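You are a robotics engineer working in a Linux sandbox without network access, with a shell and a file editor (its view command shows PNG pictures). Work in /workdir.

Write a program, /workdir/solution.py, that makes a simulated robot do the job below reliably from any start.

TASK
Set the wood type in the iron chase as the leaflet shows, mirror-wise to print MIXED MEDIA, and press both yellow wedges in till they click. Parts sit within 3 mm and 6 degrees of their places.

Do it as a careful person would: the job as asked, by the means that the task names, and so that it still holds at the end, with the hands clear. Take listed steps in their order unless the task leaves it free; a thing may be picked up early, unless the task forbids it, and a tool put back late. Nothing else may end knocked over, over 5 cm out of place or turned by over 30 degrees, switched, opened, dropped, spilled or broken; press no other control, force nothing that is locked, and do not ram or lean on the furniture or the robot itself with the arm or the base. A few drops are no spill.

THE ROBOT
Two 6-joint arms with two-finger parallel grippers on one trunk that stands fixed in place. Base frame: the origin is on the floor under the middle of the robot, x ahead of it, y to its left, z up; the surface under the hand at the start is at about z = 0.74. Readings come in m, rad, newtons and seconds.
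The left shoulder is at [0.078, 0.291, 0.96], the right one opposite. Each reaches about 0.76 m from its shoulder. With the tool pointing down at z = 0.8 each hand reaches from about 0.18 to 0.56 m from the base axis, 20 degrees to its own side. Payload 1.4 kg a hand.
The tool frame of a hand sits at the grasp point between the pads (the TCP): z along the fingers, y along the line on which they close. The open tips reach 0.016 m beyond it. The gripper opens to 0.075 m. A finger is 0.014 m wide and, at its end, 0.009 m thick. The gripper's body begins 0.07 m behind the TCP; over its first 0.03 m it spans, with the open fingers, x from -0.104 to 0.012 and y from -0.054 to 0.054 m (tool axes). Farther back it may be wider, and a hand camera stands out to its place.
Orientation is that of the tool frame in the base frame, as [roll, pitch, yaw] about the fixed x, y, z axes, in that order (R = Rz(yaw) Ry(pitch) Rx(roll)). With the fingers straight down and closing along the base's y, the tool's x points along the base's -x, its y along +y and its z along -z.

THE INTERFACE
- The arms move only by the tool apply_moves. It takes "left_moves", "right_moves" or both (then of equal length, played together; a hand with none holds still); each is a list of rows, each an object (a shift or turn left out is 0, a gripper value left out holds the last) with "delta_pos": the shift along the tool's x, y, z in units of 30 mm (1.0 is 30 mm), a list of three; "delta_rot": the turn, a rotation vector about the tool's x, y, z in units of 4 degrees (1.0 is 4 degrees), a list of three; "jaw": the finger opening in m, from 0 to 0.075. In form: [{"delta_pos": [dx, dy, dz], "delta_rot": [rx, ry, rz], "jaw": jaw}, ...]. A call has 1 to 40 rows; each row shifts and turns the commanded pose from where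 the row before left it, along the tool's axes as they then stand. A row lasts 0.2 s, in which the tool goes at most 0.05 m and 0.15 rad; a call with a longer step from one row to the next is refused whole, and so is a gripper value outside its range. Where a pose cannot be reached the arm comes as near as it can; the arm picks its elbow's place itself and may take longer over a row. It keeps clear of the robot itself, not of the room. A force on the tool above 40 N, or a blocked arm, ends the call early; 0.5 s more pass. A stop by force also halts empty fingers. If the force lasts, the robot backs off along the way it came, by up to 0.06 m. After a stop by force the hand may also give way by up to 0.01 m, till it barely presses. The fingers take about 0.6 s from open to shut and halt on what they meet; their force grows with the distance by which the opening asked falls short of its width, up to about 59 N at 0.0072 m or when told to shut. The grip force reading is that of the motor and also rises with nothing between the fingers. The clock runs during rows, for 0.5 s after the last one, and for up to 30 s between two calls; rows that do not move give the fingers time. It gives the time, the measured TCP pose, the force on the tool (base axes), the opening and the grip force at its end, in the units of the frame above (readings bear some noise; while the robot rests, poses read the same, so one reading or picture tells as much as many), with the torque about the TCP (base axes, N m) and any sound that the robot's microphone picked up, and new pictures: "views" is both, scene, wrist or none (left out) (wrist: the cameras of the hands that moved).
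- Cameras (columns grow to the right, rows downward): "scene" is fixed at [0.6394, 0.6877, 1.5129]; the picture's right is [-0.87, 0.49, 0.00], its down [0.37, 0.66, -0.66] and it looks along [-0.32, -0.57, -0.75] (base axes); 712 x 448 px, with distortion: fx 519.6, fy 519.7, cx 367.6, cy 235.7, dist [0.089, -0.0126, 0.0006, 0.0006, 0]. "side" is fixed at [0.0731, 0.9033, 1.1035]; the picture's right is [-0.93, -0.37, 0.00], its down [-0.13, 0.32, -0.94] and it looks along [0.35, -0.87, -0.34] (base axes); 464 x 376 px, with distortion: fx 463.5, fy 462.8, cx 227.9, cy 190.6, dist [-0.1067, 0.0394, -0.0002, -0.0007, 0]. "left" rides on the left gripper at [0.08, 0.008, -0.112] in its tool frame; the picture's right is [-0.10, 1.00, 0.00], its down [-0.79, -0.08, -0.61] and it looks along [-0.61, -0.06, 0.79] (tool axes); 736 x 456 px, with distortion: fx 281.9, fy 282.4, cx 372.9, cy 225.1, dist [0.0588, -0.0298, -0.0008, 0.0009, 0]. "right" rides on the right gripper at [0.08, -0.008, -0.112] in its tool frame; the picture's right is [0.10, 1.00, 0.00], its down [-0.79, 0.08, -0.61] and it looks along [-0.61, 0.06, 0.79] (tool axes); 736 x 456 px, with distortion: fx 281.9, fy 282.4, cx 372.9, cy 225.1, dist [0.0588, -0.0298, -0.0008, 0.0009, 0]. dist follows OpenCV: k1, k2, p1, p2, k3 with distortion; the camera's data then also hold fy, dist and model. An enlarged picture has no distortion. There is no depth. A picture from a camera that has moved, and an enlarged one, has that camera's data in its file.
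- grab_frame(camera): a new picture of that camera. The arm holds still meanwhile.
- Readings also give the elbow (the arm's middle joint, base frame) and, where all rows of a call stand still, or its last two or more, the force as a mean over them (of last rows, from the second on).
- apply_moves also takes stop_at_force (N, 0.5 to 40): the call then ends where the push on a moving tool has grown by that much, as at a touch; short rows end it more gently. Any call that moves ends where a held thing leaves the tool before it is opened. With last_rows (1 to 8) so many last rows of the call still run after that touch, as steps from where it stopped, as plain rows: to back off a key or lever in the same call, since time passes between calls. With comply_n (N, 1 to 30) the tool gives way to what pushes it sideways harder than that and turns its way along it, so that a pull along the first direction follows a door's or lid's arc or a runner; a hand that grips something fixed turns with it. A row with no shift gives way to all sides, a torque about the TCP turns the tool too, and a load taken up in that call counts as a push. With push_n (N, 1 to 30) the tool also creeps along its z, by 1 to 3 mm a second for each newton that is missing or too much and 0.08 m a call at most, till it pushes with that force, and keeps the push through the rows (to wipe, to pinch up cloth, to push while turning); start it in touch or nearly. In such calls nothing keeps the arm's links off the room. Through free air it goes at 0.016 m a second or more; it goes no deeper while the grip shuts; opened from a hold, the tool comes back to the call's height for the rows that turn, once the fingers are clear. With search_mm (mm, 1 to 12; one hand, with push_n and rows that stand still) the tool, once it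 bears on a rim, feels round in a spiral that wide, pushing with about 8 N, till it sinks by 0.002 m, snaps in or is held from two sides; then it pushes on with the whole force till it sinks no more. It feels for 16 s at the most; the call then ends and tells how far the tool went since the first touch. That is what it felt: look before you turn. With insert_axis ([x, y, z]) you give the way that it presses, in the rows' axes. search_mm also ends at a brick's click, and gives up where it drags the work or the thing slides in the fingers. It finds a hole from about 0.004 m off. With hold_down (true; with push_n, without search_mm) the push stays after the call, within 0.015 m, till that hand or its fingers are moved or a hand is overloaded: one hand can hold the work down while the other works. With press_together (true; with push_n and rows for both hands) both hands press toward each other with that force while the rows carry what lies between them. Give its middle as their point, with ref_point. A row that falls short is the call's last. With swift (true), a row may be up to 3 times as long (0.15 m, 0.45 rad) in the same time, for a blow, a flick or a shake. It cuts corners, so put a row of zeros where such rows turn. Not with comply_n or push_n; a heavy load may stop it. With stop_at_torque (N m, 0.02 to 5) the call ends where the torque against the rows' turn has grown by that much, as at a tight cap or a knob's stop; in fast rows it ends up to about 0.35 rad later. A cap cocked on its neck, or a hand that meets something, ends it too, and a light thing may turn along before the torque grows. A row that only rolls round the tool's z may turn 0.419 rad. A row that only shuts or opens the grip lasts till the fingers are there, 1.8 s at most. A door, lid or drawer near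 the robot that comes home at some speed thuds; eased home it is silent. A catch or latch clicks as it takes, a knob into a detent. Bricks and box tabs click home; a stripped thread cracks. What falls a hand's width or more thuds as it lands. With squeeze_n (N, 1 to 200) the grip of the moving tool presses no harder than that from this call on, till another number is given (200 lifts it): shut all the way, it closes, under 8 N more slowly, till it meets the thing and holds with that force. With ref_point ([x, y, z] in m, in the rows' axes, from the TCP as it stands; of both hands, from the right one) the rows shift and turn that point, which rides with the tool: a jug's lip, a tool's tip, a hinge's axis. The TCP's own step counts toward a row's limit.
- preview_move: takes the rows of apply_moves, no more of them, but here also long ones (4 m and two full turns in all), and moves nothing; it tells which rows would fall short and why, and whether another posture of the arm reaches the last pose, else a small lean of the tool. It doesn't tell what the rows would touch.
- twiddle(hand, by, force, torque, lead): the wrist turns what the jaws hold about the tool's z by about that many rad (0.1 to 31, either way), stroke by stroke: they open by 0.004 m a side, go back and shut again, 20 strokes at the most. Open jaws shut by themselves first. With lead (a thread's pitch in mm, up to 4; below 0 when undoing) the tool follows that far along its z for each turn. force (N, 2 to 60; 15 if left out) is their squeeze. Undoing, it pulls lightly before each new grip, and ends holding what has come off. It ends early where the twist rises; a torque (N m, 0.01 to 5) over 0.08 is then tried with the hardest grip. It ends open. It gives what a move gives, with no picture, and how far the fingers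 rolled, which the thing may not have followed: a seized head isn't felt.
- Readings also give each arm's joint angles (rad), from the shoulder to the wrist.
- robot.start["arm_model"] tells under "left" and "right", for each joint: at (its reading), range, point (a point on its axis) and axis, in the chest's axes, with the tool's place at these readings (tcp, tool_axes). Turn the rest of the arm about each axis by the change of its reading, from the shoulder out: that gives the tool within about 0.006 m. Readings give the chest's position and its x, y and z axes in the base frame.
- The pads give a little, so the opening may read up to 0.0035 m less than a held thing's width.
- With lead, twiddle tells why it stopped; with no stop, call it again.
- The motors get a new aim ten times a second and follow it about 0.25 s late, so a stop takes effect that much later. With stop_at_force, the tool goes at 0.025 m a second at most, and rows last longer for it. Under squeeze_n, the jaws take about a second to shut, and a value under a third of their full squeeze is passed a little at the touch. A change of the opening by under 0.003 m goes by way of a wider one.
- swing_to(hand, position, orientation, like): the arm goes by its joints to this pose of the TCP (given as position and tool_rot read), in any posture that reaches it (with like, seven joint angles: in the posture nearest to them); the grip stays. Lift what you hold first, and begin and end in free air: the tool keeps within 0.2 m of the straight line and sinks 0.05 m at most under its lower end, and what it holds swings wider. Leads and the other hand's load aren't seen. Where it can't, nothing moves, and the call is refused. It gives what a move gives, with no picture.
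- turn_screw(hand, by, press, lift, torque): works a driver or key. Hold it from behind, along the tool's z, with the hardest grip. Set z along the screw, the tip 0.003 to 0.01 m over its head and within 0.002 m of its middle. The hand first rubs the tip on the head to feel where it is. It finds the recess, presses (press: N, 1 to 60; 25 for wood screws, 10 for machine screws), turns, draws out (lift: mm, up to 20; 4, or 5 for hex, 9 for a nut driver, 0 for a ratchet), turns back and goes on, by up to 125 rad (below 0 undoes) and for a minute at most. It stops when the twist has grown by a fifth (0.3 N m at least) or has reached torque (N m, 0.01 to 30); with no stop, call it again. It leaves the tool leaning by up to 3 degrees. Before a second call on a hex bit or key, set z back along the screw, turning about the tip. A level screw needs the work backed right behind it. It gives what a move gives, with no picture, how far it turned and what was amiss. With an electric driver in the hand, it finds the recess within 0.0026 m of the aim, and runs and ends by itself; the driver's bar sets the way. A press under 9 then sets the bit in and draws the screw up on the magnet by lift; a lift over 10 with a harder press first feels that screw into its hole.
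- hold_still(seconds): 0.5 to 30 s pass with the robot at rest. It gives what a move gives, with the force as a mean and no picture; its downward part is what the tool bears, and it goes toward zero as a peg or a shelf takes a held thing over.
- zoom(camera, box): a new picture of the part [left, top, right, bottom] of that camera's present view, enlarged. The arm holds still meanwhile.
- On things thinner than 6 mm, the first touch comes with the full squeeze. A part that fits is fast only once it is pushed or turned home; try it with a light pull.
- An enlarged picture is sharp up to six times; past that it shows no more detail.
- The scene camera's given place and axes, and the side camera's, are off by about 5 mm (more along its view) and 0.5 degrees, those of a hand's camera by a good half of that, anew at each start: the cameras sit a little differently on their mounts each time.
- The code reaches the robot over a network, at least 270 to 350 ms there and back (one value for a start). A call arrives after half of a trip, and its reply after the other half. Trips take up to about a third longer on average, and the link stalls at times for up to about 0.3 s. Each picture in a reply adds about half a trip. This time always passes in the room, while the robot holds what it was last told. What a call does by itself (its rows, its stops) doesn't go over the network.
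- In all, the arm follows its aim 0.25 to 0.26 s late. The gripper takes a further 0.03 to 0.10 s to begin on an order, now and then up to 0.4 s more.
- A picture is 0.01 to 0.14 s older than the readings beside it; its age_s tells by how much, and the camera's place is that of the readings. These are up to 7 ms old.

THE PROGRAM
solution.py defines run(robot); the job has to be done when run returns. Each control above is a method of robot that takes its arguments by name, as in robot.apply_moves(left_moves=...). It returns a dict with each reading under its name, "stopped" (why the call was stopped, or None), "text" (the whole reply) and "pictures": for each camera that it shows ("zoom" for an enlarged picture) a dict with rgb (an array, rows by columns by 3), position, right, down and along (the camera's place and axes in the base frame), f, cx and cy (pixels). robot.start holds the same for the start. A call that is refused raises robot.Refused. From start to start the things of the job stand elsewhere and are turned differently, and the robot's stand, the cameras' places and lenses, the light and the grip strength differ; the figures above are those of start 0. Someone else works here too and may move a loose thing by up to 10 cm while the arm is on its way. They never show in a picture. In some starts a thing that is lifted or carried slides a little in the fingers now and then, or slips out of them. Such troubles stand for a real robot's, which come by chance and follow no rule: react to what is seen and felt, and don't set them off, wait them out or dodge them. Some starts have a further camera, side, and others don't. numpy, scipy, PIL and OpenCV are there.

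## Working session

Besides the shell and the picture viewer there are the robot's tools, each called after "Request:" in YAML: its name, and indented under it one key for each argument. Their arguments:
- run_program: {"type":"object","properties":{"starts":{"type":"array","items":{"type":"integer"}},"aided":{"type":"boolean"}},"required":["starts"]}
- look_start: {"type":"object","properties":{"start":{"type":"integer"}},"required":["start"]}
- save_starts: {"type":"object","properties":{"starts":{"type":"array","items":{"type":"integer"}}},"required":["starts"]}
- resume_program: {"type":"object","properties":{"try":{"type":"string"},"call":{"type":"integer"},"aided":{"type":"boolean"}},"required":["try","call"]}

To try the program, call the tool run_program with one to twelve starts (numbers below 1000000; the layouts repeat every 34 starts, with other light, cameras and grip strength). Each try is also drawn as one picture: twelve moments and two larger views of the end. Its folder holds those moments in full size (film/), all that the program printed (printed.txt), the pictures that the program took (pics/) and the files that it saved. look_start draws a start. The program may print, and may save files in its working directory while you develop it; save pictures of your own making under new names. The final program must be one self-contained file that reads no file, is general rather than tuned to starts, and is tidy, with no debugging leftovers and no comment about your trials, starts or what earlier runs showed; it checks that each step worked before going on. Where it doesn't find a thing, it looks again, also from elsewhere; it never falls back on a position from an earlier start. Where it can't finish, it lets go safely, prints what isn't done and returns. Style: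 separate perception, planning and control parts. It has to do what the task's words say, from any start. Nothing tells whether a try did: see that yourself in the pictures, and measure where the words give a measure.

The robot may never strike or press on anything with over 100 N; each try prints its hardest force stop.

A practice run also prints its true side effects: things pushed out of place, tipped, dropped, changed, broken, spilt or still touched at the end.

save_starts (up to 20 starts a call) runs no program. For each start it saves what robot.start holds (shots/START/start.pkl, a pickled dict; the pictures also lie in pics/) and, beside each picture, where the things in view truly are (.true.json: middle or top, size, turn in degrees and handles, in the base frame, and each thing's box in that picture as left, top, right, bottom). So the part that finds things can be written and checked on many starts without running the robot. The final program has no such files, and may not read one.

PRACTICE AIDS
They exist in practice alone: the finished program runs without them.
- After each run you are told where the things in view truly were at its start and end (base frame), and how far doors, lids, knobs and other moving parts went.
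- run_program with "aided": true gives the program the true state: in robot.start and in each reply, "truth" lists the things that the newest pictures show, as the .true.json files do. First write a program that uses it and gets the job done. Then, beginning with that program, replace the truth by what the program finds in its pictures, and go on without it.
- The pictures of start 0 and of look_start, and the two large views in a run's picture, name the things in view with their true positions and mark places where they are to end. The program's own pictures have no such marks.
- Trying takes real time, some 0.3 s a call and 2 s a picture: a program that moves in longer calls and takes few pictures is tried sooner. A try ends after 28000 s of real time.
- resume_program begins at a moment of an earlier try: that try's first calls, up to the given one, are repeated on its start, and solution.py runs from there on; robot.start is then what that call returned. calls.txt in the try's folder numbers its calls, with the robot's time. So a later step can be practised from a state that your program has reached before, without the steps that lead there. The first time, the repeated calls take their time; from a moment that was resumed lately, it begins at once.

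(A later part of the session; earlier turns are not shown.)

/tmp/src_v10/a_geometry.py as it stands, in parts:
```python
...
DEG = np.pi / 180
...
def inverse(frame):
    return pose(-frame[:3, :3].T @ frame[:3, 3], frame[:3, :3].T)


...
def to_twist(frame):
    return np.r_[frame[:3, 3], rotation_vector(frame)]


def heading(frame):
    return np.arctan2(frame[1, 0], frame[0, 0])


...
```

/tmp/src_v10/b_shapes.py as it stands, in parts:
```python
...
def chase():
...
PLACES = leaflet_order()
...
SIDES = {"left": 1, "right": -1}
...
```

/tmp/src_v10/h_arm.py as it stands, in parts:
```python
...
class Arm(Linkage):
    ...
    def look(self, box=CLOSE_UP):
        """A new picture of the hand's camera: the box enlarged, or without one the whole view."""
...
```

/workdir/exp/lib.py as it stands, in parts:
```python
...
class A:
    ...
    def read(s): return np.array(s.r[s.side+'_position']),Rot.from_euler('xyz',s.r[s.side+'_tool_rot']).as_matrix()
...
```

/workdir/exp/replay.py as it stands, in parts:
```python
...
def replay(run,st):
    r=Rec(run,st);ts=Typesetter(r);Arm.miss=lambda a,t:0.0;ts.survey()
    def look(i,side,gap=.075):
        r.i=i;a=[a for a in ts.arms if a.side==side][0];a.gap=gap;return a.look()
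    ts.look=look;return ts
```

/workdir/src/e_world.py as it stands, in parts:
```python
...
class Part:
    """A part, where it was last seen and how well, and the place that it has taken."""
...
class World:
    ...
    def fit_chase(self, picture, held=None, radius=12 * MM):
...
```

Request:
run_program:
  starts: [1360,1396,1431,1467,1502,1538]

```text
start 1360: the program ran to its end; ended at 833 s after 373 calls; force stops 0; side effects: none; picture: runs/047_start1360/film.png
truly, at the start (base frame, m): iron chase middle [0.386, 0.06, 0.754], turned -84.0 degrees; letter m block middle [0.368, 0.458, 0.755], turned -37.0 degrees; letter i block middle [0.256, -0.009, 0.752], turned 72.0 degrees; letter x block middle [0.349, 0.359, 0.758], turned -149.0 degrees; letter e block middle [0.34, -0.17, 0.758], turned -106.0 degrees; letter d block middle [0.267, 0.359, 0.755], turned 93.0 degrees; red diamond block middle [0.326, -0.253, 0.758], turned 75.0 degrees; blue star block middle [0.4, -0.32, 0.758], turned 39.0 degrees; letter m block middle [0.276, 0.228, 0.757], turned -39.0 degrees; letter e block middle [0.533, -0.123, 0.758], turned -31.0 degrees; letter d block middle [0.554, 0.283, 0.758], turned -19.0 degrees; letter i block middle [0.468, -0.251, 0.758], turned -148.0 degrees; letter a block middle [0.48, 0.419, 0.758], turned -44.0 degrees; spacing bar middle [0.54, -0.001, 0.752], turned -61.0 degrees; yellow wedge middle [0.557, 0.207, 0.756], turned 40.0 degrees; yellow wedge middle [0.516, -0.241, 0.756], turned 146.0 degrees
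truly, at the end (base frame, m): iron chase middle [0.387, 0.06, 0.754], turned -84.0 degrees; letter m block middle [0.424, -0.013, 0.763], turned -84.0 degrees; letter i block middle [0.421, 0.014, 0.763], turned 96.0 degrees; letter x block middle [0.419, 0.037, 0.763], turned 96.0 degrees; letter e block middle [0.416, 0.064, 0.763], turned -84.0 degrees; letter d block middle [0.413, 0.091, 0.763], turned -84.0 degrees; red diamond block middle [0.41, 0.122, 0.763], turned 96.0 degrees; blue star block middle [0.366, -0.021, 0.763], turned 96.0 degrees; letter m block middle [0.362, 0.012, 0.763], turned -84.0 degrees; letter e block middle [0.359, 0.042, 0.763], turned -84.0 degrees; letter d block middle [0.356, 0.069, 0.763], turned -84.0 degrees; letter i block middle [0.354, 0.091, 0.763], turned -84.0 degrees; letter a block middle [0.351, 0.116, 0.763], turned -84.0 degrees; spacing bar middle [0.387, 0.06, 0.757], turned -84.0 degrees; yellow wedge middle [0.407, 0.148, 0.762], turned -84.0 degrees; yellow wedge middle [0.348, 0.142, 0.762], turned -84.0 degrees
The type is set and both wedges have clicked.

start 1396: the program ran to its end; ended at 945 s after 429 calls; force stops 0; side effects: none; picture: runs/047_start1396/film.png
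truly, at the start (base frame, m): iron chase middle [0.429, -0.038, 0.754], turned -90.0 degrees; letter m block middle [0.39, 0.123, 0.758], turned 112.0 degrees; letter i block middle [0.338, -0.345, 0.758], turned 155.0 degrees; letter x block middle [0.487, 0.358, 0.757], turned -107.0 degrees; letter e block middle [0.589, -0.317, 0.758], turned 100.0 degrees; letter d block middle [0.403, 0.322, 0.758], turned -168.0 degrees; red diamond block middle [0.338, -0.199, 0.758], turned 11.0 degrees; blue star block middle [0.323, 0.028, 0.757], turned 124.0 degrees; letter m block middle [0.383, 0.254, 0.758], turned 105.0 degrees; letter e block middle [0.453, -0.412, 0.758], turned 86.0 degrees; letter d block middle [0.322, 0.186, 0.756], turned -117.0 degrees; letter i block middle [0.4, -0.378, 0.758], turned 33.0 degrees; letter a block middle [0.492, 0.306, 0.758], turned 75.0 degrees; spacing bar middle [0.549, 0.068, 0.752], turned 94.0 degrees; yellow wedge middle [0.585, 0.198, 0.756], turned -13.0 degrees; yellow wedge middle [0.598, -0.259, 0.756], turned -84.0 degrees
truly, at the end (base frame, m): iron chase middle [0.429, -0.038, 0.754], turned -90.0 degrees; letter m block middle [0.458, -0.114, 0.763], turned -90.0 degrees; letter i block middle [0.459, -0.088, 0.763], turned -90.0 degrees; letter x block middle [0.459, -0.064, 0.763], turned 90.0 degrees; letter e block middle [0.4, -0.052, 0.763], turned -90.0 degrees; letter d block middle [0.4, -0.026, 0.763], turned -90.0 degrees; red diamond block middle [0.459, 0.021, 0.763], turned 90.0 degrees; blue star block middle [0.399, -0.116, 0.763], turned 90.0 degrees; letter m block middle [0.4, -0.083, 0.763], turned -90.0 degrees; letter e block middle [0.459, -0.037, 0.763], turned -90.0 degrees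; letter d block middle [0.459, -0.01, 0.763], turned -90.0 degrees; letter i block middle [0.4, -0.003, 0.763], turned 90.0 degrees; letter a block middle [0.4, 0.022, 0.763], turned -90.0 degrees; spacing bar middle [0.429, -0.039, 0.757], turned 89.0 degrees; yellow wedge middle [0.459, 0.047, 0.762], turned -90.0 degrees; yellow wedge middle [0.4, 0.048, 0.762], turned -90.0 degrees
Setback: the yellow wedge is not where it was.
The type is set and both wedges have clicked.

start 1431: the program ran to its end; ended at 913 s after 433 calls; force stops 0; side effects: none; picture: runs/047_start1431/film.png
truly, at the start (base frame, m): iron chase middle [0.291, -0.005, 0.754], turned 74.0 degrees; letter m block middle [0.332, 0.255, 0.758], turned 169.0 degrees; letter i block middle [0.42, 0.009, 0.758], turned 6.0 degrees; letter x block middle [0.516, 0.137, 0.758], turned -115.0 degrees; letter e block middle [0.301, -0.171, 0.758], turned 142.0 degrees; letter d block middle [0.394, 0.371, 0.758], turned 119.0 degrees; red diamond block middle [0.499, -0.132, 0.758], turned 49.0 degrees; blue star block middle [0.232, -0.315, 0.758], turned -48.0 degrees; letter m block middle [0.22, 0.253, 0.757], turned 108.0 degrees; letter e block middle [0.449, -0.298, 0.758], turned -145.0 degrees; letter d block middle [0.279, 0.327, 0.758], turned -42.0 degrees; letter i block middle [0.237, -0.241, 0.758], turned -95.0 degrees; letter a block middle [0.421, 0.124, 0.758], turned -98.0 degrees; spacing bar middle [0.468, 0.004, 0.752], turned -89.0 degrees; yellow wedge middle [0.508, 0.191, 0.756], turned 76.0 degrees; yellow wedge middle [0.336, -0.342, 0.756], turned 22.0 degrees
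truly, at the end (base frame, m): iron chase middle [0.291, -0.005, 0.754], turned 74.0 degrees; letter m block middle [0.284, 0.076, 0.763], turned 74.0 degrees; letter i block middle [0.276, 0.051, 0.763], turned -106.0 degrees; letter x block middle [0.27, 0.028, 0.763], turned -106.0 degrees; letter e block middle [0.262, 0.002, 0.763], turned 74.0 degrees; letter d block middle [0.255, -0.024, 0.763], turned 74.0 degrees; red diamond block middle [0.246, -0.053, 0.763], turned 74.0 degrees; blue star block middle [0.341, 0.062, 0.763], turned 74.0 degrees; letter m block middle [0.332, 0.03, 0.763], turned 74.0 degrees; letter e block middle [0.323, 0.001, 0.763], turned 74.0 degrees; letter d block middle [0.316, -0.025, 0.763], turned 74.0 degrees; letter i block middle [0.31, -0.046, 0.763], turned -106.0 degrees; letter a block middle [0.303, -0.07, 0.763], turned 74.0 degrees; spacing bar middle [0.291, -0.005, 0.757], turned -106.0 degrees; yellow wedge middle [0.296, -0.095, 0.762], turned -106.0 degrees; yellow wedge middle [0.239, -0.079, 0.762], turned 75.0 degrees
Setback: the chase is not where it was.
The type is set and both wedges have clicked.

start 1467: the program ran to its end; ended at 798 s after 377 calls; force stops 0; side effects: none; picture: runs/047_start1467/film.png
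truly, at the start (base frame, m): iron chase middle [0.382, 0.05, 0.754], turned -90.0 degrees; letter m block middle [0.258, 0.229, 0.752], turned -14.0 degrees; letter i block middle [0.484, -0.345, 0.757], turned 136.0 degrees; letter x block middle [0.369, 0.463, 0.752], turned 179.0 degrees; letter e block middle [0.48, -0.275, 0.758], turned -100.0 degrees; letter d block middle [0.477, 0.219, 0.758], turned -30.0 degrees; red diamond block middle [0.415, -0.33, 0.758], turned 94.0 degrees; blue star block middle [0.405, 0.2, 0.758], turned 14.0 degrees; letter m block middle [0.277, 0.109, 0.757], turned 90.0 degrees; letter e block middle [0.353, -0.1, 0.758], turned -112.0 degrees; letter d block middle [0.286, 0.395, 0.758], turned -102.0 degrees; letter i block middle [0.556, -0.213, 0.758], turned 61.0 degrees; letter a block middle [0.527, 0.293, 0.758], turned -8.0 degrees; spacing bar middle [0.498, 0.014, 0.752], turned -78.0 degrees; yellow wedge middle [0.478, 0.436, 0.756], turned -83.0 degrees; yellow wedge middle [0.552, -0.11, 0.756], turned -19.0 degrees
truly, at the end (base frame, m): iron chase middle [0.382, 0.05, 0.754], turned -90.0 degrees; letter m block middle [0.412, -0.026, 0.763], turned -90.0 degrees; letter i block middle [0.412, 0.001, 0.763], turned -90.0 degrees; letter x block middle [0.412, 0.024, 0.763], turned 90.0 degrees; letter e block middle [0.353, 0.036, 0.763], turned -90.0 degrees; letter d block middle [0.412, 0.078, 0.763], turned -90.0 degrees; red diamond block middle [0.412, 0.109, 0.763], turned -90.0 degrees; blue star block middle [0.353, -0.028, 0.763], turned -90.0 degrees; letter m block middle [0.353, 0.005, 0.763], turned -90.0 degrees; letter e block middle [0.412, 0.052, 0.763], turned -90.0 degrees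; letter d block middle [0.353, 0.062, 0.763], turned -90.0 degrees; letter i block middle [0.353, 0.085, 0.763], turned 90.0 degrees; letter a block middle [0.353, 0.11, 0.763], turned -90.0 degrees; spacing bar middle [0.383, 0.05, 0.757], turned -90.0 degrees; yellow wedge middle [0.412, 0.135, 0.762], turned 90.0 degrees; yellow wedge middle [0.353, 0.135, 0.762], turned 90.0 degrees
Setback: the letter D has slipped from the fingers.
The type is set and both wedges have clicked.

start 1502: the program ran to its end; ended at 968 s after 433 calls; force stops 0; side effects: none; picture: runs/047_start1502/film.png
truly, at the start (base frame, m): iron chase middle [0.429, 0.0, 0.754], turned -90.0 degrees; letter m block middle [0.38, 0.36, 0.758], turned -118.0 degrees; letter i block middle [0.621, -0.05, 0.758], turned -108.0 degrees; letter x block middle [0.331, -0.043, 0.758], turned -9.0 degrees; letter e block middle [0.529, -0.122, 0.758], turned -86.0 degrees; letter d block middle [0.453, 0.248, 0.758], turned 7.0 degrees; red diamond block middle [0.348, -0.313, 0.758], turned 148.0 degrees; blue star block middle [0.586, -0.142, 0.758], turned -164.0 degrees; letter m block middle [0.333, 0.182, 0.758], turned 130.0 degrees; letter e block middle [0.519, -0.221, 0.758], turned -93.0 degrees; letter d block middle [0.54, 0.32, 0.758], turned 16.0 degrees; letter i block middle [0.545, -0.352, 0.758], turned -103.0 degrees; letter a block middle [0.602, 0.295, 0.758], turned -42.0 degrees; spacing bar middle [0.574, -0.001, 0.752], turned -88.0 degrees; yellow wedge middle [0.532, 0.025, 0.756], turned 25.0 degrees; yellow wedge middle [0.563, -0.299, 0.756], turned -70.0 degrees
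truly, at the end (base frame, m): iron chase middle [0.43, -0.001, 0.754], turned -90.0 degrees; letter m block middle [0.401, -0.045, 0.763], turned -90.0 degrees; letter i block middle [0.401, 0.034, 0.763], turned -90.0 degrees; letter x block middle [0.46, -0.027, 0.763], turned 90.0 degrees; letter e block middle [0.401, -0.015, 0.763], turned -90.0 degrees; letter d block middle [0.46, 0.027, 0.763], turned -90.0 degrees; red diamond block middle [0.46, 0.059, 0.763], turned -91.0 degrees; blue star block middle [0.4, -0.079, 0.763], turned -90.0 degrees; letter m block middle [0.46, -0.077, 0.763], turned -90.0 degrees; letter e block middle [0.46, 0.001, 0.763], turned -90.0 degrees; letter d block middle [0.401, 0.012, 0.763], turned -90.0 degrees; letter i block middle [0.46, -0.05, 0.763], turned 90.0 degrees; letter a block middle [0.401, 0.059, 0.763], turned -90.0 degrees; spacing bar middle [0.43, 0.0, 0.757], turned -91.0 degrees; yellow wedge middle [0.46, 0.085, 0.762], turned -89.0 degrees; yellow wedge middle [0.401, 0.085, 0.762], turned 90.0 degrees
Setback: the letter M is not where it was.
The type is set and both wedges have clicked.

start 1538: the program ran to its end; ended at 863 s after 401 calls; force stops 0; side effects: none; picture: runs/047_start1538/film.png
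truly, at the start (base frame, m): iron chase middle [0.332, 0.1, 0.754], turned -90.0 degrees; letter m block middle [0.506, 0.358, 0.758], turned 47.0 degrees; letter i block middle [0.27, -0.061, 0.758], turned -125.0 degrees; letter x block middle [0.518, 0.071, 0.758], turned 94.0 degrees; letter e block middle [0.362, -0.283, 0.758], turned -67.0 degrees; letter d block middle [0.384, 0.441, 0.758], turned -129.0 degrees; red diamond block middle [0.216, -0.205, 0.755], turned 34.0 degrees; blue star block middle [0.426, -0.257, 0.758], turned 90.0 degrees; letter m block middle [0.45, 0.119, 0.758], turned -7.0 degrees; letter e block middle [0.218, -0.005, 0.755], turned -103.0 degrees; letter d block middle [0.409, 0.501, 0.756], turned 66.0 degrees; letter i block middle [0.471, -0.181, 0.758], turned 82.0 degrees; letter a block middle [0.202, 0.182, 0.752], turned -12.0 degrees; spacing bar middle [0.482, -0.052, 0.752], turned 93.0 degrees; yellow wedge middle [0.497, 0.238, 0.756], turned -135.0 degrees; yellow wedge middle [0.545, -0.143, 0.756], turned -146.0 degrees
truly, at the end (base frame, m): iron chase middle [0.333, 0.1, 0.754], turned -90.0 degrees; letter m block middle [0.303, 0.055, 0.763], turned -90.0 degrees; letter i block middle [0.362, 0.05, 0.763], turned -90.0 degrees; letter x block middle [0.362, 0.074, 0.763], turned -90.0 degrees; letter e block middle [0.362, 0.101, 0.763], turned -90.0 degrees; letter d block middle [0.303, 0.112, 0.763], turned -90.0 degrees; red diamond block middle [0.362, 0.159, 0.763], turned 90.0 degrees; blue star block middle [0.303, 0.021, 0.763], turned -90.0 degrees; letter m block middle [0.362, 0.024, 0.763], turned -90.0 degrees; letter e block middle [0.303, 0.085, 0.763], turned -90.0 degrees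; letter d block middle [0.362, 0.128, 0.763], turned -90.0 degrees; letter i block middle [0.303, 0.134, 0.763], turned 90.0 degrees; letter a block middle [0.303, 0.159, 0.763], turned -90.0 degrees; spacing bar middle [0.333, 0.1, 0.757], turned 90.0 degrees; yellow wedge middle [0.362, 0.185, 0.762], turned 90.0 degrees; yellow wedge middle [0.303, 0.185, 0.762], turned -90.0 degrees
The type is set and both wedges have clicked.
```

```bash
cd /workdir; python3 exp/check.py <<'E'
1360 iron chase middle [0.387, 0.06, 0.754], turned -84.0 degrees; letter m block middle [0.424, -0.013, 0.763], turned -84.0 degrees; letter i block middle [0.421, 0.014, 0.763], turned 96.0 degrees; letter x block middle [0.419, 0.037, 0.763], turned 96.0 degrees; letter e block middle [0.416, 0.064, 0.763], turned -84.0 degrees; letter d block middle [0.413, 0.091, 0.763], turned -84.0 degrees; red diamond block middle [0.41, 0.122, 0.763], turned 96.0 degrees; blue star block middle [0.366, -0.021, 0.763], turned 96.0 degrees; letter m block middle [0.362, 0.012, 0.763], turned -84.0 degrees; letter e block middle [0.359, 0.042, 0.763], turned -84.0 degrees; letter d block middle [0.356, 0.069, 0.763], turned -84.0 degrees; letter i block middle [0.354, 0.091, 0.763], turned -84.0 degrees; letter a block middle [0.351, 0.116, 0.763], turned -84.0 degrees; spacing bar middle [0.387, 0.06, 0.757], turned -84.0 degrees; yellow wedge middle [0.407, 0.148, 0.762], turned -84.0 degrees; yellow wedge middle [0.348, 0.142, 0.762], turned -84.0 degrees
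1431 iron chase middle [0.291, -0.005, 0.754], turned 74.0 degrees; letter m block middle [0.284, 0.076, 0.763], turned 74.0 degrees; letter i block middle [0.276, 0.051, 0.763], turned -106.0 degrees; letter x block middle [0.27, 0.028, 0.763], turned -106.0 degrees; letter e block middle [0.262, 0.002, 0.763], turned 74.0 degrees; letter d block middle [0.255, -0.024, 0.763], turned 74.0 degrees; red diamond block middle [0.246, -0.053, 0.763], turned 74.0 degrees; blue star block middle [0.341, 0.062, 0.763], turned 74.0 degrees; letter m block middle [0.332, 0.03, 0.763], turned 74.0 degrees; letter e block middle [0.323, 0.001, 0.763], turned 74.0 degrees; letter d block middle [0.316, -0.025, 0.763], turned 74.0 degrees; letter i block middle [0.31, -0.046, 0.763], turned -106.0 degrees; letter a block middle [0.303, -0.07, 0.763], turned 74.0 degrees; spacing bar middle [0.291, -0.005, 0.757], turned -106.0 degrees; yellow wedge middle [0.296, -0.095, 0.762], turned -106.0 degrees; yellow wedge middle [0.239, -0.079, 0.762], turned 75.0 degrees
E
cat /tmp/v11.py; python3 /tmp/v11.py 047_start1431 | head -c 3000; echo; head -5 runs/047_start1431/calls.txt | cut -c1-200
```

```text
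1360 iro ((np.float64(2.4), 'yellow wedge'), 0)
1431 iro ((np.float64(1.9), 'letter m'), 1.0)
import glob,json,sys,numpy as np
from PIL import Image,ImageDraw
run=sys.argv[1];fs=sorted([g for g in glob.glob(f'/workdir/runs/{run}/pics/*.png') if '/000_' not in g],key=lambda g:int(g.split('/')[-1].split('_')[0]))
J=[json.load(open(f[:-4]+'.json')) for f in fs]
if len(sys.argv)==2:
    print(J[30].keys());print(' '.join(f"{i}:{round(j['f'])}" for i,j in enumerate(J)))
else:
    ids=eval(sys.argv[2]);W,H=368,228;n=4;im=Image.new('RGB',(W*n,H*((len(ids)+n-1)//n)))
        t=Image.open(fs[i]).convert('RGB').resize((W,H));ImageDraw.Draw(t).text((3,3),f"{i} {np.round(J[i]['position'],2)}",fill=(255,255,0));im.paste(t,(k%n*W,k//n*H))
    im.save('/tmp/v11.png')
dict_keys(['position', 'right', 'down', 'along', 'f', 'cx', 'cy', 'age_s'])
0:282 1:532 2:541 3:282 4:532 5:541 6:282 7:532 8:541 9:282 10:532 11:541 12:352 13:352 14:460 15:460 16:460 17:460 18:460 19:460 20:460 21:460 22:460 23:460 24:460 25:460 26:460 27:460 28:460 29:460 30:460 31:460 32:460 33:460 34:460 35:460 36:460 37:460 38:460 39:460 40:460 41:460 42:460 43:460 44:460 45:460 46:460 47:460 48:460 49:460 50:460 51:460 52:460 53:460 54:460 55:460 56:460 57:460 58:460 59:352 60:352 61:352 62:352 63:352 64:352 65:352 66:352 67:352 68:460 69:460 70:460 71:460 72:460 73:460 74:460 75:460 76:460 77:460 78:460 79:460 80:460 81:460 82:460 83:352 84:282 85:460 86:460 87:460 88:460 89:460 90:460 91:460 92:460 93:460 94:460 95:460 96:460 97:460 98:460 99:460 100:460 101:460 102:460 103:460 104:460 105:460 106:460 107:460 108:460 109:460 110:460 111:460 112:460 113:460 114:460 115:460 116:460 117:460 118:460 119:460 120:460 121:460 122:460 123:460 124:460 125:460 126:460 127:460 128:460 129:460 130:460 131:460 132:460 133:460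 134:460 135:352 136:352 137:460 138:460 139:460 140:460 141:460 142:460 143:460 144:352 145:352 146:460 147:460 148:460

1 3.0 s apply_moves
2 5.5 s apply_moves
3 6.8 s apply_moves
4 7.2 s grab_frame
5 7.8 s zoom
```

```bash
cd /workdir; python3 /tmp/v11.py 047_start1431 "range(76,92)"
```

```text
(no output)
```

View /tmp/v11.png

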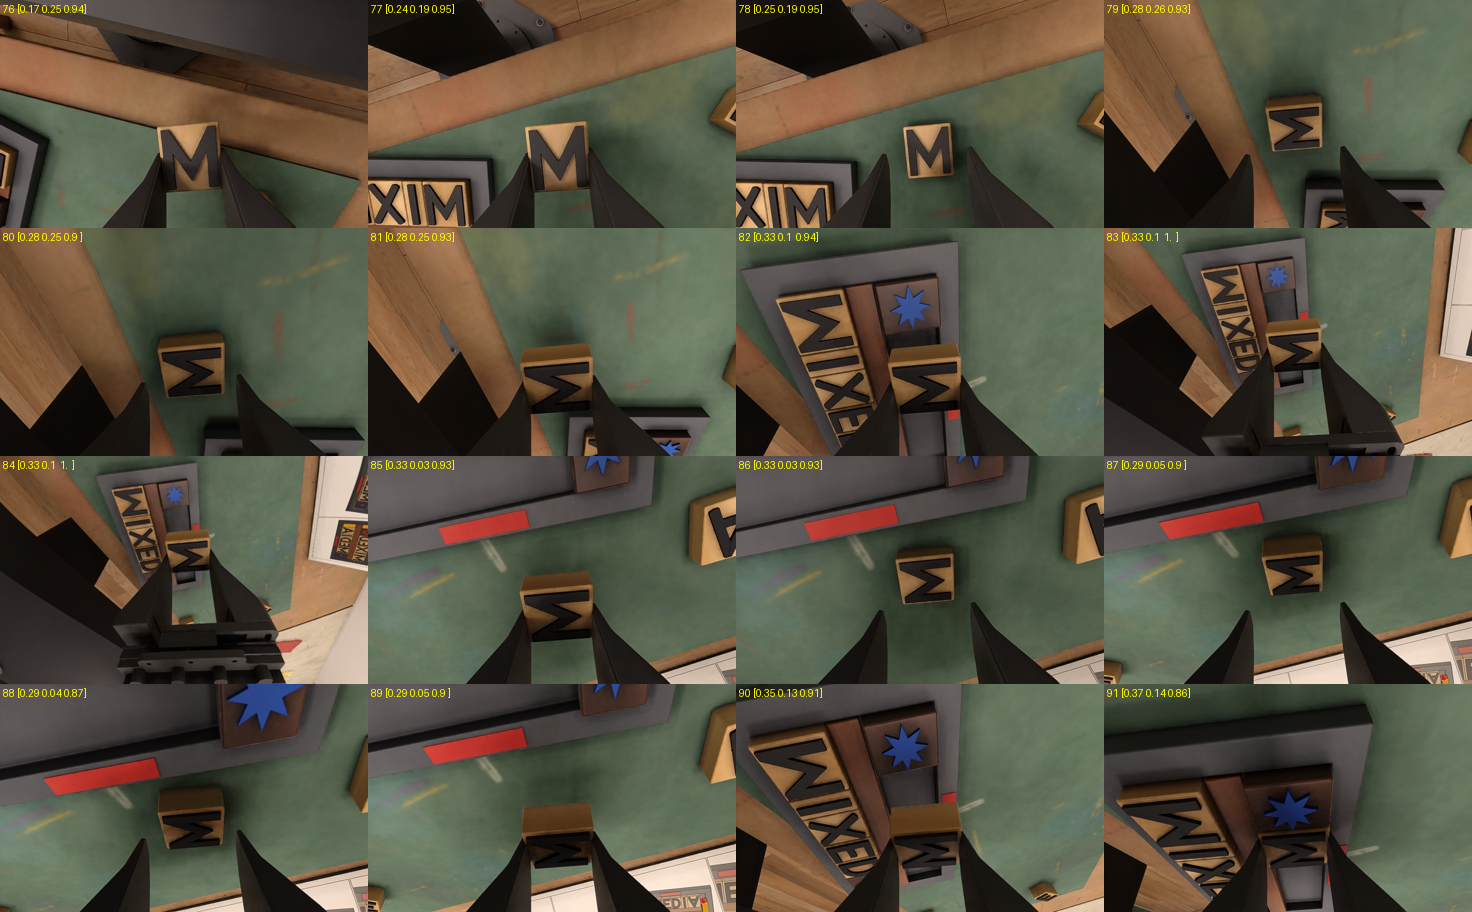

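Request:
save_starts:
  starts: [1431]

```text
shots/1431: start.pkl, pics/000_scene.true.json, pics/000_right.true.json, pics/000_left.true.json, pics/000_side.true.json
```

```bash
cd /workdir; sed -n 80,257p src/d_search.py; cat exp/t0.py
```

```text
    strength = (falls.reshape(-1, 6).take(cells, 0) @ weights)[..., 0]
    strength[plain] = np.abs(strength[plain])
    total = edges.trust[some] @ (strength / (np.abs(strength) + 0.12)) / edges.trust[some].sum()
    return float(total.max()), pose(shifts[total.argmax()]) @ frame


def is_yellow(colours):
    """Which colours are a wedge's yellow; it pales in bright light."""
    _, green, blue = colours.T
    return green - blue > np.minimum(0.34, 0.42 - 0.00085 * green) * (green + blue + 20)


def is_yellow_at(picture, point):
    around = point + np.c_[np.reshape(np.indices((7, 7)).T - 3, (-1, 2)) * 3 * MM, np.full(49, -5 * MM)]
    return is_yellow(picture.sample(picture.project(around)[None])[0]).mean() > 0.15


def is_green(red, green, blue):
    return (green > 1.1 * red + 3) & (green > blue)


def top_colours(picture, kind, frame, extent=0.3):
    """Colours at the visible points of the inner part of that face of a part which points up."""
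    points = np.array(list(itertools.product(np.linspace(-extent, extent, 5), repeat=3)))
    up = np.abs(frame[2, :3]).argmax()
    points[:, up] = 0.5 * np.sign(frame[2, up])
    pixels = picture.project(apply(frame, (points + (0, 0, 0.5)) * kind.size))
    return picture.sample(pixels[None])[0][picture.shows(pixels)]


def has_its_colours(picture, kind, frame):
    """Since other things could lend the edges, a wedge must be yellow on top, a fallen block plain
    and not yellow, and an upright letter must show none of the mat's green."""
    if kind is WEDGE or frame[2, 2] < 0.3:
        colours = top_colours(picture, kind, frame)
        return (len(colours) >= 20 and (is_yellow(colours).mean() > 0.5) == (kind is WEDGE)
                and (kind is WEDGE or colours[:, 0].std() < 0.2 * colours[:, 0].mean()))
    colours = top_colours(picture, kind, frame, 0.38)
    return kind.outline.stencil is None or (is_green(*colours.T) & (colours[:, 1] > 55)).sum() <= 0.12 * len(colours)


def fit_kind(picture, kind, frame, belief, blockers=(), reaches=WIDE_FIT):
    fit = fit_outline(picture, kind.outline, frame, frame, belief, blockers, reaches)
    fit.score *= has_its_colours(picture, kind, fit.frame)
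    return fit


def best_fit(picture, guesses, radius, belief, blockers=(), keep=3):
    """The best of several (kind, pose) guesses: all are slid into place, the most promising are fitted."""
    slid = sorted(((*slide(picture, kind.outline, frame, radius, blockers), kind) for kind, frame in guesses),
                  key=lambda entry: -entry[0])
    fits = [(kind, fit_kind(picture, kind, frame, belief, blockers)) for _, frame, kind in slid[:keep]]
    return max(fits, key=lambda entry: entry[1].score, default=(None, Fit(np.eye(4))))


def refit(picture, kind, frame, radius, belief, blockers=(), swing=0.0):
    """Finds a thing again near where it was, turned by up to the swing."""
    turns = np.arange(-(swing // (5 * DEG)), swing // (5 * DEG) + 1) * 5 * DEG
    guesses = [(kind, pose(frame[:3, 3], rotation(Z * angle) @ frame[:3, :3])) for angle in turns]
    return best_fit(picture, guesses, radius, belief, blockers, keep=2)[1]


def refit_long(picture, outline, frame, radius, belief, blockers=()):
    """Finds a long thing again: first by its long edges, then lengthwise by the few edges across it."""
    def merit(moved):
        edges = visible_edges(picture, outline, moved, blockers)
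        if len(edges.index) == 0:
            return 0.0
        reach = max(1.0, 0.5 * picture.detail(moved[:3, 3]))
        offset, strength = find_edges(picture, edges, reach)
        crosswise = np.abs(outline.tangent[edges.index, 0]) < 0.5
        return (edges.trust * (strength * np.exp(-0.5 * (offset / reach) ** 2) - 0.15))[crosswise].sum()

    _, slid = slide(picture, outline, frame, radius, blockers, np.linspace(-0.6, 0.6, 7) * radius, 150)
    fit = max((fit_outline(picture, outline, start, frame, belief, blockers, WIDE_FIT) for start in (frame, slid)),
              key=lambda fit: fit.score)
    level = fit.frame @ shift(-(inverse(frame) @ fit.frame)[0, 3])
    along = max(np.arange(-1.5 * radius, 1.5 * radius, MM), key=lambda x: merit(level @ shift(x)) - abs(x) / 0.03)
    return max(fit_outline(picture, outline, level @ shift(along), frame, belief, blockers, CLOSE_FIT), fit,
               key=lambda fit: fit.score)


def try_leaning(picture, kind, fit, blockers=()):
    """Fits a part once more from several leans, since it may rest on an edge."""
    top, fits = shift(z=kind.size[2]), [fit]
    for axis in (X, -X, Y, -Y):
        start = pose(apply(fit.frame, top[:3, 3]), rotation(axis * 12 * DEG) @ fit.frame[:3, :3]) @ inverse(top)
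        fits.append(fit_kind(picture, kind, start, stiffness(6, 8), blockers))
    return max(fits, key=lambda other: other.score + 0.04 * (other is fit))


def guesses_at(picture, point, kind, rests, floors):
    """Poses of a kind, resting in these ways at these heights, in which its top appears where the point does."""
    for rest, floor in itertools.product(rests, floors):
        top = picture.point_at(picture.project(point), floor + np.abs(rest[2, :3]) @ kind.size)
        for angle in np.arange(0, (kind.period if abs(rest[2, 2]) > 0.9 else 2 * np.pi) - 0.01, 15 * DEG):
            yield kind, shift(*top[:2], floor) @ turn(Z, angle) @ rest


def identify(picture, point, kinds, floors, blockers=()):
    """Which of the kinds is near the point, and how: a wedge in any way, a block only upright."""
    yellow = is_yellow_at(picture, point)
    guesses = [guess for kind in kinds if (kind is WEDGE) == yellow
               for guess in guesses_at(picture, point, kind, kind.rests()[:4 if yellow else 1], floors)]
    kind, fit = best_fit(picture, guesses, 14 * MM, stiffness(6, 6), blockers, keep=3 + len(floors) + 2 * yellow)
    return kind, try_leaning(picture, kind, fit, blockers) if 0.45 < fit.score < 0.8 else fit


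def shows_figure(picture, kind, frame):
    """Whether a block's figure faces the camera; a wedge needs none to be told apart."""
    return kind is WEDGE or unit(picture.camera[:3, 3] - apply(frame, kind.size * Z)) @ frame[:3, 2] > 0.2


def evidence(picture, kind, fit):
    """A fit's score, which counts for less if it rests on a block's body alone."""
    return fit.score - 0.1 * (not shows_figure(picture, kind, fit.frame))


def identify_fallen(picture, point, kind, floors, blockers=()):
    """How a block of this kind lies near the point if it has fallen over: first its box, then its figure's side."""
    guesses = list(guesses_at(picture, point, kind, kind.rests()[1:4], floors))
    box = best_fit(picture, guesses, 16 * MM, stiffness(5, 5), blockers, keep=8)[1]
    halves = [about(kind.size * (0, 0, 0.5), turn(axis, np.pi)) for axis in (X, Y, Z)]
    fits = [fit_kind(picture, kind, box.frame @ half, stiffness(4, 4), blockers) for half in halves if box.score > 0.5]
    return max([box] + fits, key=lambda fit: evidence(picture, kind, fit))


def identify_leaning(picture, point, kinds, floor, blockers=()):
    """Which of the kinds leans steeply near the point, and how."""
    guesses = [guess for kind in kinds if (kind is WEDGE) == is_yellow_at(picture, point)
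               for guess in guesses_at(picture, point, kind, kind.leans(), [floor])]
    return best_fit(picture, guesses, 16 * MM, stiffness(6, 8), blockers, keep=12)


def squared_up(hold, kind):
    """A part's pose in the tool's frame once the pads have centred it and turned it square to them."""
    middle, across = kind.size * (0, 0, 0.5), hold[:3, np.abs(hold[1, :3]).argmax()]
    skew = np.cross(across * np.sign(across[1]), Y)
    squaring = rotation(unit(skew) * np.arcsin(np.linalg.norm(skew)))
    return pose(apply(hold, middle) * (1, 0, 1), squaring @ hold[:3, :3]) @ pose(-middle)


def fit_held(picture, kind, tool, hold, blockers=()):
    """Fits a part between the pads, where it can only have slid along them or rolled between them."""
    across = np.abs(hold[1, :3]) > 0.7
    belief = stiffness(np.where(across, 1, 4), np.where(across, 1.5 if kind is BAR else 5, 1.5))
    best = unmoved = fit_kind(picture, kind, tool @ hold, belief, blockers)
    for roll, drop in itertools.product((0, -8, 8), (0, 5)):
        if best.score < 0.75:
            start = tool @ about(FINGERTIP - 4 * MM * Z, turn(Y, roll * DEG)) @ shift(z=drop * MM) @ hold
            fit = refit(picture, kind, start, 6 * MM, belief, blockers)
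            if fit.score > best.score and mismatch(fit.frame, tool @ hold) < 16 * MM:
                best = fit
    return best if best.score > max(unmoved.score + 0.1, 0.7) else unmoved


def find_chase(picture, region):
    marks = strips(picture, region, 0.06, 0.011, 0.017)
    guesses = [(CHASE, mark @ turn(Z, angle * DEG) @ inverse(RED_MARK))
               for mark in marks for angle in (-4, 0, 4, 176, 180, 184)]
    return best_fit(picture, guesses, 14 * MM, stiffness(20, 4))[1]


def find_bar(picture, region, blockers=()):
    """Finds the bar; it is taken to lie on its narrow side only if that fits clearly better."""
    frames = [strip @ shift(along) @ turn(Z, angle * DEG) for strip in strips(picture, region, 0.186, 0.018, 0.010)
              for along in (-0.025, 0, 0.025) for angle in (-2, 0, 2)]
    flat, on_edge = (best_fit(picture, [(BAR, frame @ rest) for frame in frames], 14 * MM, stiffness(6, (5, 3, 5)),
                              blockers)[1] for rest in BAR.rests()[::2])
    return on_edge if on_edge.score > flat.score + 0.08 else flat


def find_mount(data, side, gap):
    """Where the camera sits on the hand, from the fingers' edges in its picture."""
    picture = Picture(data)
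    picture.camera = nominal_mount(side)
    fit = fit_outline(picture, finger_outline(gap), np.eye(4), np.eye(4), stiffness(2.7, 0.3), reaches=WIDE_FIT)
    return Fit(inverse(fit.frame) @ picture.camera, fit.score)
import glob,pickle,sys,time
sys.path.insert(0,'/workdir');from truth import things,start
for m in sorted(glob.glob('/workdir/src/*.py')): exec(open(m).read())
exec(open('/workdir/exp/mont.py').read())
np.set_printoptions(precision=1,suppress=True,linewidth=200)
U=np.r_[[1e3]*3,[1/DEG]*3]
def kind_of(name):
    for k in SMALL_KINDS+(BAR,CHASE):
        if k.name.lower() in name: return k
def true_frame(t):
    k=kind_of(t['name']);h=k.size[2]+(.002 if 'block' in t['name'] else 0)
    return shift(*t['centre'])@turn(Z,t['yaw']*DEG)@shift(z=-h/2)
def true_things(st): return [(kind_of(t['name']),true_frame(t),t) for t in things(st) if kind_of(t['name'])]
def draw(pic,items,s=1,im=None):
    if im is None: im=cv2.resize(np.clip(255*(pic.rgb/255)**.8,0,255).astype(np.uint8),None,fx=s,fy=s,interpolation=cv2.INTER_CUBIC)
    for o,f,*c in items:
        for p in visible_edges(pic,o,f).pixel: cv2.circle(im,tuple((((p+.5)*s-.5)*16).astype(int).tolist()),12,c[0] if c else (0,255,0),-1,cv2.LINE_AA,4)
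    return im
def mkpic(data,side,joints,gap,mount,offsets):
    p=Picture(data);T=forward(side,joints+offsets);p.camera=T@mount;p.hide([apply(T,h) for h in hand_hulls(gap)]);return p
def load_rec(st,use=(0,1,3,4)):
    R=pickle.load(open(f'/workdir/runs/011_start{st}/rec.pkl','rb'));s=R['start'];off,F=pickle.load(open('/tmp/cal.pkl','rb'))[st]
    M={side:find_mount(s['pictures'][side],side,s[side+'_finger_gap']).frame for side in SIDES}
    P=[[mkpic(d,v['side'],v['joints'],v['gap'],M[v['side']],off[v['side']]) for d in v['pics']] for v in R['views']]
    TH=true_things(st);C=[f for k,f,_ in TH if k is CHASE][0];G=F@inverse(C)
    return P,Table([P[i][0] for i in use]),F,[(k,G@f,t) for k,f,t in TH]
import json
from PIL import Image
KINDS={k.name:k for k in SMALL_KINDS+(BAR,)}
class Run:
    def __init__(s,name):
        s.dir=glob.glob(f'/workdir/runs/{name}')[0];D=pickle.load(open(s.dir+'/shots.pkl','rb'));s.shots={d['call']:d for d in D['shots']}
        s.table=Table.__new__(Table);s.table.__dict__.update(D['table'] or {})
        if 'stand' in s.table.__dict__: s.table.leaflet=s.table.__dict__.pop('stand')[0]
    def pic(s,call):
        d=s.shots[call];f=sorted([g for g in glob.glob(f'{s.dir}/pics/*.png') if '/000_' not in g],key=lambda g:int(g.split('/')[-1].split('_')[0]))[list(s.shots).index(call)-len(s.shots)];J=json.load(open(f[:-4]+'.json'));J['rgb']=np.array(Image.open(f).convert('RGB'))
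        p=Picture(J);p.camera=d['camera'];p.hide([apply(d['tool'],h) for h in hand_hulls(d["gap"])]+[PLATFORM_TOP]);return p
    def world(s,call):
        d=s.shots[call];W=World(s.table,d['chase']);W.parts=[Part(KINDS[n],f,q,None if pl is None else PLACES[pl]) for n,f,q,pl in d['parts']];return W
def draw_fit(pic,outline,frame,blockers=(),im=None):
    if im is None: im=np.clip(255*(pic.rgb/255)**.8,0,255).astype(np.uint8)
    e=visible_edges(pic,outline,frame,blockers)
    if len(e.index)<2: return im
    o,s=find_edges(pic,e,1.2);a=np.minimum(s/.6,1)*np.exp(-.5*(o/.8)**2)
    for p,v in zip(e.pixel,a): cv2.circle(im,tuple((p*16).astype(int).tolist()),22,(int(255*min(1,2-2*v)),int(255*min(1,2*v)),0),-1,cv2.LINE_AA,4)
    return im
def blockers_at(R,c):
    d=R.shots[c];W=R.world(c);bl=[q.box(-.7*MM) for q in W.parts if q.place]
    if .01<d['gap']<.041:
        prev=[k for k in R.shots if k<c][-1];q=min(W.loose(),key=lambda q:np.linalg.norm(q.middle()-apply(R.shots[prev]['tool'],FINGERTIP)))
        bl.append(q.kind.box(d['tool']@inverse(R.shots[prev]['tool'])@q.frame,-.7*MM))
    return bl
```

```bash
cd /workdir; export OMP_NUM_THREADS=1 OPENBLAS_NUM_THREADS=1; cat > /tmp/v17.py <<'E'
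exec(open('/workdir/exp/replay.py').read())
ts=replay('047_start1431',1431);W=ts.world;print(W.chase[:3,3]*1e3,heading(W.chase)/DEG)
W.parts=[Part(pl.kind,W.chase@pl.frame,1,pl) for pl in PLACES[:8]]
ims=[]
for i,gap,side in ((73,.052,'right'),(82,.039,'right'),(83,.039,'right'),(84,.039,'right'),(90,.039,'right'),(91,.039,'right')):
    for side in SIDES:
        p=ts.look(i,side,gap);c=W.chase
        a=[a for a in ts.arms if a.side==side][0]
        f=W.fit_chase(p);print(i,side,'chase %.2f %.2f'%(f.score,f.share),to_twist(inverse(c)@f.frame)*U)
E
python3 /tmp/v17.py; sed -n 1,169p src/h_arm.py
```

```text
[296.2   0.2 744.2] 75.53317138157335
73 left chase 0.60 0.29 [-0.8 -6.2 -1.8  0.2  0.  -1. ]
73 right chase 0.89 0.30 [ 6.7 -2.6  4.5  0.4 -0.2  0.1]
82 left chase 0.49 0.45 [-2.7 -0.9  0.5  0.2  0.4  0.2]
82 right chase 0.30 0.36 [-48.6  56.    6.   -0.4  -0.1   1.1]
83 left chase 0.43 0.71 [-2.  -1.3  0.6  0.2  0.4  0.1]
83 right chase 0.24 0.68 [ 6.  -7.  -4.5 -0.3 -0.1  0.4]
84 left chase 0.43 0.70 [-1.8 -1.2  0.7  0.2  0.4  0.1]
84 right chase 0.24 0.23 [-260.     9.2   -1.9    0.7   -0.8   68.7]
90 left chase 0.41 0.53 [62.3 55.   5.9  0.2 -0.   0.1]
90 right chase 0.28 0.56 [-42.6  51.6   1.5   1.7   0.7  -7.4]
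91 left chase 0.73 0.32 [-1.5 -1.4  0.   0.3  0.3  0.4]
91 right chase 0.49 0.38 [ 8.4 -2.8 -5.8  0.7 -0.2  0.9]


# ======================================================================================
# Control: one arm
# ======================================================================================

FAST, GENTLE = 0.036, 0.005
SHIFT_UNIT, TURN_UNIT, MOST_ROWS = 0.03, 4 * DEG, 40
JOINT_STOPS = np.array([np.inf, np.inf, np.inf, PITCH_LIMIT, np.inf, ROLL_LIMIT])
CLOSE_UP = [140, 0, 600, 285]


class Setback(Exception):
    """A step has gone wrong in a way that a new look and a new plan may mend; blame is the grip's share in it."""
    blame = 1.0


class Surprise(Setback):
    """A part is not where or what it was thought to be, which says little against the grip."""
    blame = 0.3


class Stuck(Exception):
    """The job cannot be carried on."""


class JointPlay:
    """Learns how far each joint trails its aim: a steady sag plus friction against the motion."""

    def __init__(self):
        self.state = np.r_[np.zeros(6), 0.25, 0.75, 0.45, 0.25, 0.35, 0.3] * DEG
        self.noise = np.array([0.1, 0.2, 0.3, 0.3, 0.13, 0.1]) * DEG
        self.covariance = np.diag(np.repeat((0.3, 0.12), 6) * DEG) ** 2

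    def lead(self, motion):
        return self.state[:6] + self.state[6:] * np.tanh(motion / (0.06 * DEG))

    def doubt(self, sag, friction):
        """Widens the uncertainty by these shares of the noise."""
        self.covariance += np.diag(np.r_[sag * self.noise, friction * self.noise]) ** 2

    def learn(self, lag, motion, wobble):
        """Takes in the lag after a motion; wobble is a mix of joints by which the arm may miss its aim anyway."""
        moved = np.abs(motion) > 0.15 * DEG
        rows = np.c_[np.eye(6), np.diag(np.sign(motion))][moved]
        noise = (np.diag(self.noise ** 2) + np.outer(wobble, wobble))[np.ix_(moved, moved)]
        gain = self.covariance @ rows.T @ np.linalg.inv(rows @ self.covariance @ rows.T + noise)
        self.state += gain @ (lag[moved] - rows @ self.state)
        self.covariance -= gain @ rows @ self.covariance


class Arm(Linkage):
    """An arm with its gripper and camera; clicks counts those heard during its calls."""

    def __init__(self, robot, side):
        super().__init__(side, np.zeros(6))
        self.robot, self.clicks = robot, 0
        self.take(robot.start)
        self.play, self.aim = JointPlay(), self.read
        mount = find_mount(robot.start["pictures"][side], side, self.gap)
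        self.mount = mount.frame if mount.score > 0.6 else nominal_mount(side)
        self.told_mount = inverse(self.read) @ Picture(robot.start["pictures"][side]).camera

    def take(self, reply):
        """Takes over the readings of a reply."""
        angles = reply[f"{self.side}_tool_rot"]
        self.read = pose(reply[f"{self.side}_position"], Rotation.from_euler("xyz", angles).as_matrix())
        self.gap = reply[f"{self.side}_finger_gap"]

    def call(self, control, **arguments):
        try:
            reply = getattr(self.robot, control)(**arguments)
        except self.robot.Refused as refusal:
            self.aim = self.read
            raise Setback(f"the robot refuses a call ({refusal})") from refusal
        self.clicks += any(sound in str(reply.get("heard")) for sound in ("snap", "click"))
        return reply

    def read_joints(self):
        return solve(self.side, self.read)[0]

    def tool(self):
        return forward(self.side, self.read_joints() + self.offsets)

    def look(self, box=CLOSE_UP):
        """A new picture of the hand's camera: the box enlarged, or without one the whole view."""
        if box is None:
            picture = Picture(self.call("grab_frame", camera=self.side)["pictures"][self.side])
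        else:
            picture = Picture(self.call("zoom", camera=self.side, box=list(box))["pictures"]["zoom"])
        self.read = picture.camera @ inverse(self.told_mount)
        picture.camera = self.tool() @ self.mount
        picture.hide([apply(self.tool(), hull) for hull in hand_hulls(self.gap)] + [PLATFORM_TOP])
        return picture

    def sighting(self, fit):
        """A list with the sighting of the chase that a good fit in the newest picture stands for, else an empty one."""
        if fit.score < 0.78 or fit.share < 0.45:
            return []
        return [Sighting(self.side, self.read_joints(), inverse(self.tool()) @ fit.frame, fit.covariance)]

    def send(self, aims, jaw=None):
        """Leads the commanded pose through the aims; False if the arm was stopped or held back."""
        rows = []
        for aim in aims:
            twist = to_twist(inverse(self.aim) @ aim)
            count = int(np.ceil(max(np.linalg.norm(twist[:3]) / 0.048, np.linalg.norm(twist[3:]) / 0.145, 1)))
            for left in range(count, 0, -1):
                step = to_twist(inverse(self.aim) @ aim) / left
                self.aim = self.aim @ from_twist(step)
                rows.append({"delta_pos": (step[:3] / SHIFT_UNIT).tolist(),
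                             "delta_rot": (step[3:] / TURN_UNIT).tolist()})
        if jaw is not None:
            rows[0]["jaw"] = float(np.clip(jaw, 0, WIDEST))
        for first in range(0, len(rows), MOST_ROWS):
            reply = self.call("apply_moves", **{f"{self.side}_moves": rows[first:first + MOST_ROWS]})
            self.take(reply)
            if reply["stopped"] or "out of reach" in reply["text"] or "would meet" in reply["text"]:
                self.aim = self.read
                self.play.doubt(2, 0)
                return False
        return True

    def aim_for(self, joints, motion):
        return forward(self.side, np.clip(joints + self.play.lead(motion), -JOINT_STOPS, JOINT_STOPS))

    def follow(self, tools, pace=FAST, touching=False, jaw=None):
        """Moves the tool through the poses, each joint led by as much as it is known to trail."""
        start = joints = self.read_joints()
        aims = []
        for tool in tools:
            steps = between(self.side, forward(self.side, joints + self.offsets), tool, pace)
            for number, step in enumerate(solve(self.side, np.array(steps))[0] - self.offsets):
                motion = (step - joints) * len(steps)
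                aims += [self.aim_for(angles, motion) for angles in ([step] if number else [joints, step])]
                joints = step
        done = self.send(aims, jaw)
        change = min(0.13 + np.abs(self.read_joints() - start).max(), 0.4)
        self.play.doubt(change, change / 4)
        if done and not touching:
            slopes = jacobian(self.side, joints)
            nod = np.linalg.lstsq(slopes, np.r_[np.zeros(3), 0.4 * DEG * slopes[3:, 1]], rcond=0.005)[0]
            self.play.learn(solve(self.side, self.aim)[0] - self.read_joints(), motion, nod)
        return done

    def settle(self, tool, within, pace=2 * GENTLE):
        """Moves to a pose in free air until the readings agree with it.

        If the tool stays above the pose, it has met something, and its lag teaches nothing.
        """
        learnt = copy.deepcopy(self.play)
        for tries in range(5):
            self.play.doubt(0.2 * tries, 0.2 * tries)
            self.follow([tool], pace)
            if self.miss(tool) < within * (1 + tries / 8):
                return
            if tries and self.tool()[2, 3] - tool[2, 3] > 8 * MM:
                break
        if self.tool()[2, 3] - tool[2, 3] > 3.5 * MM:
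            self.play = learnt
        self.play.doubt(1, 0)

    def miss(self, tool):
        return mismatch(self.tool(), tool)

    def set_jaw(self, jaw, pressing=False):
        """Opens or shuts the fingers, with the arm resting where it is or else pressing on."""
        self.send([self.aim if pressing else self.aim_for(self.read_joints(), np.zeros(6))] * 3, jaw)
        return self.gap
```

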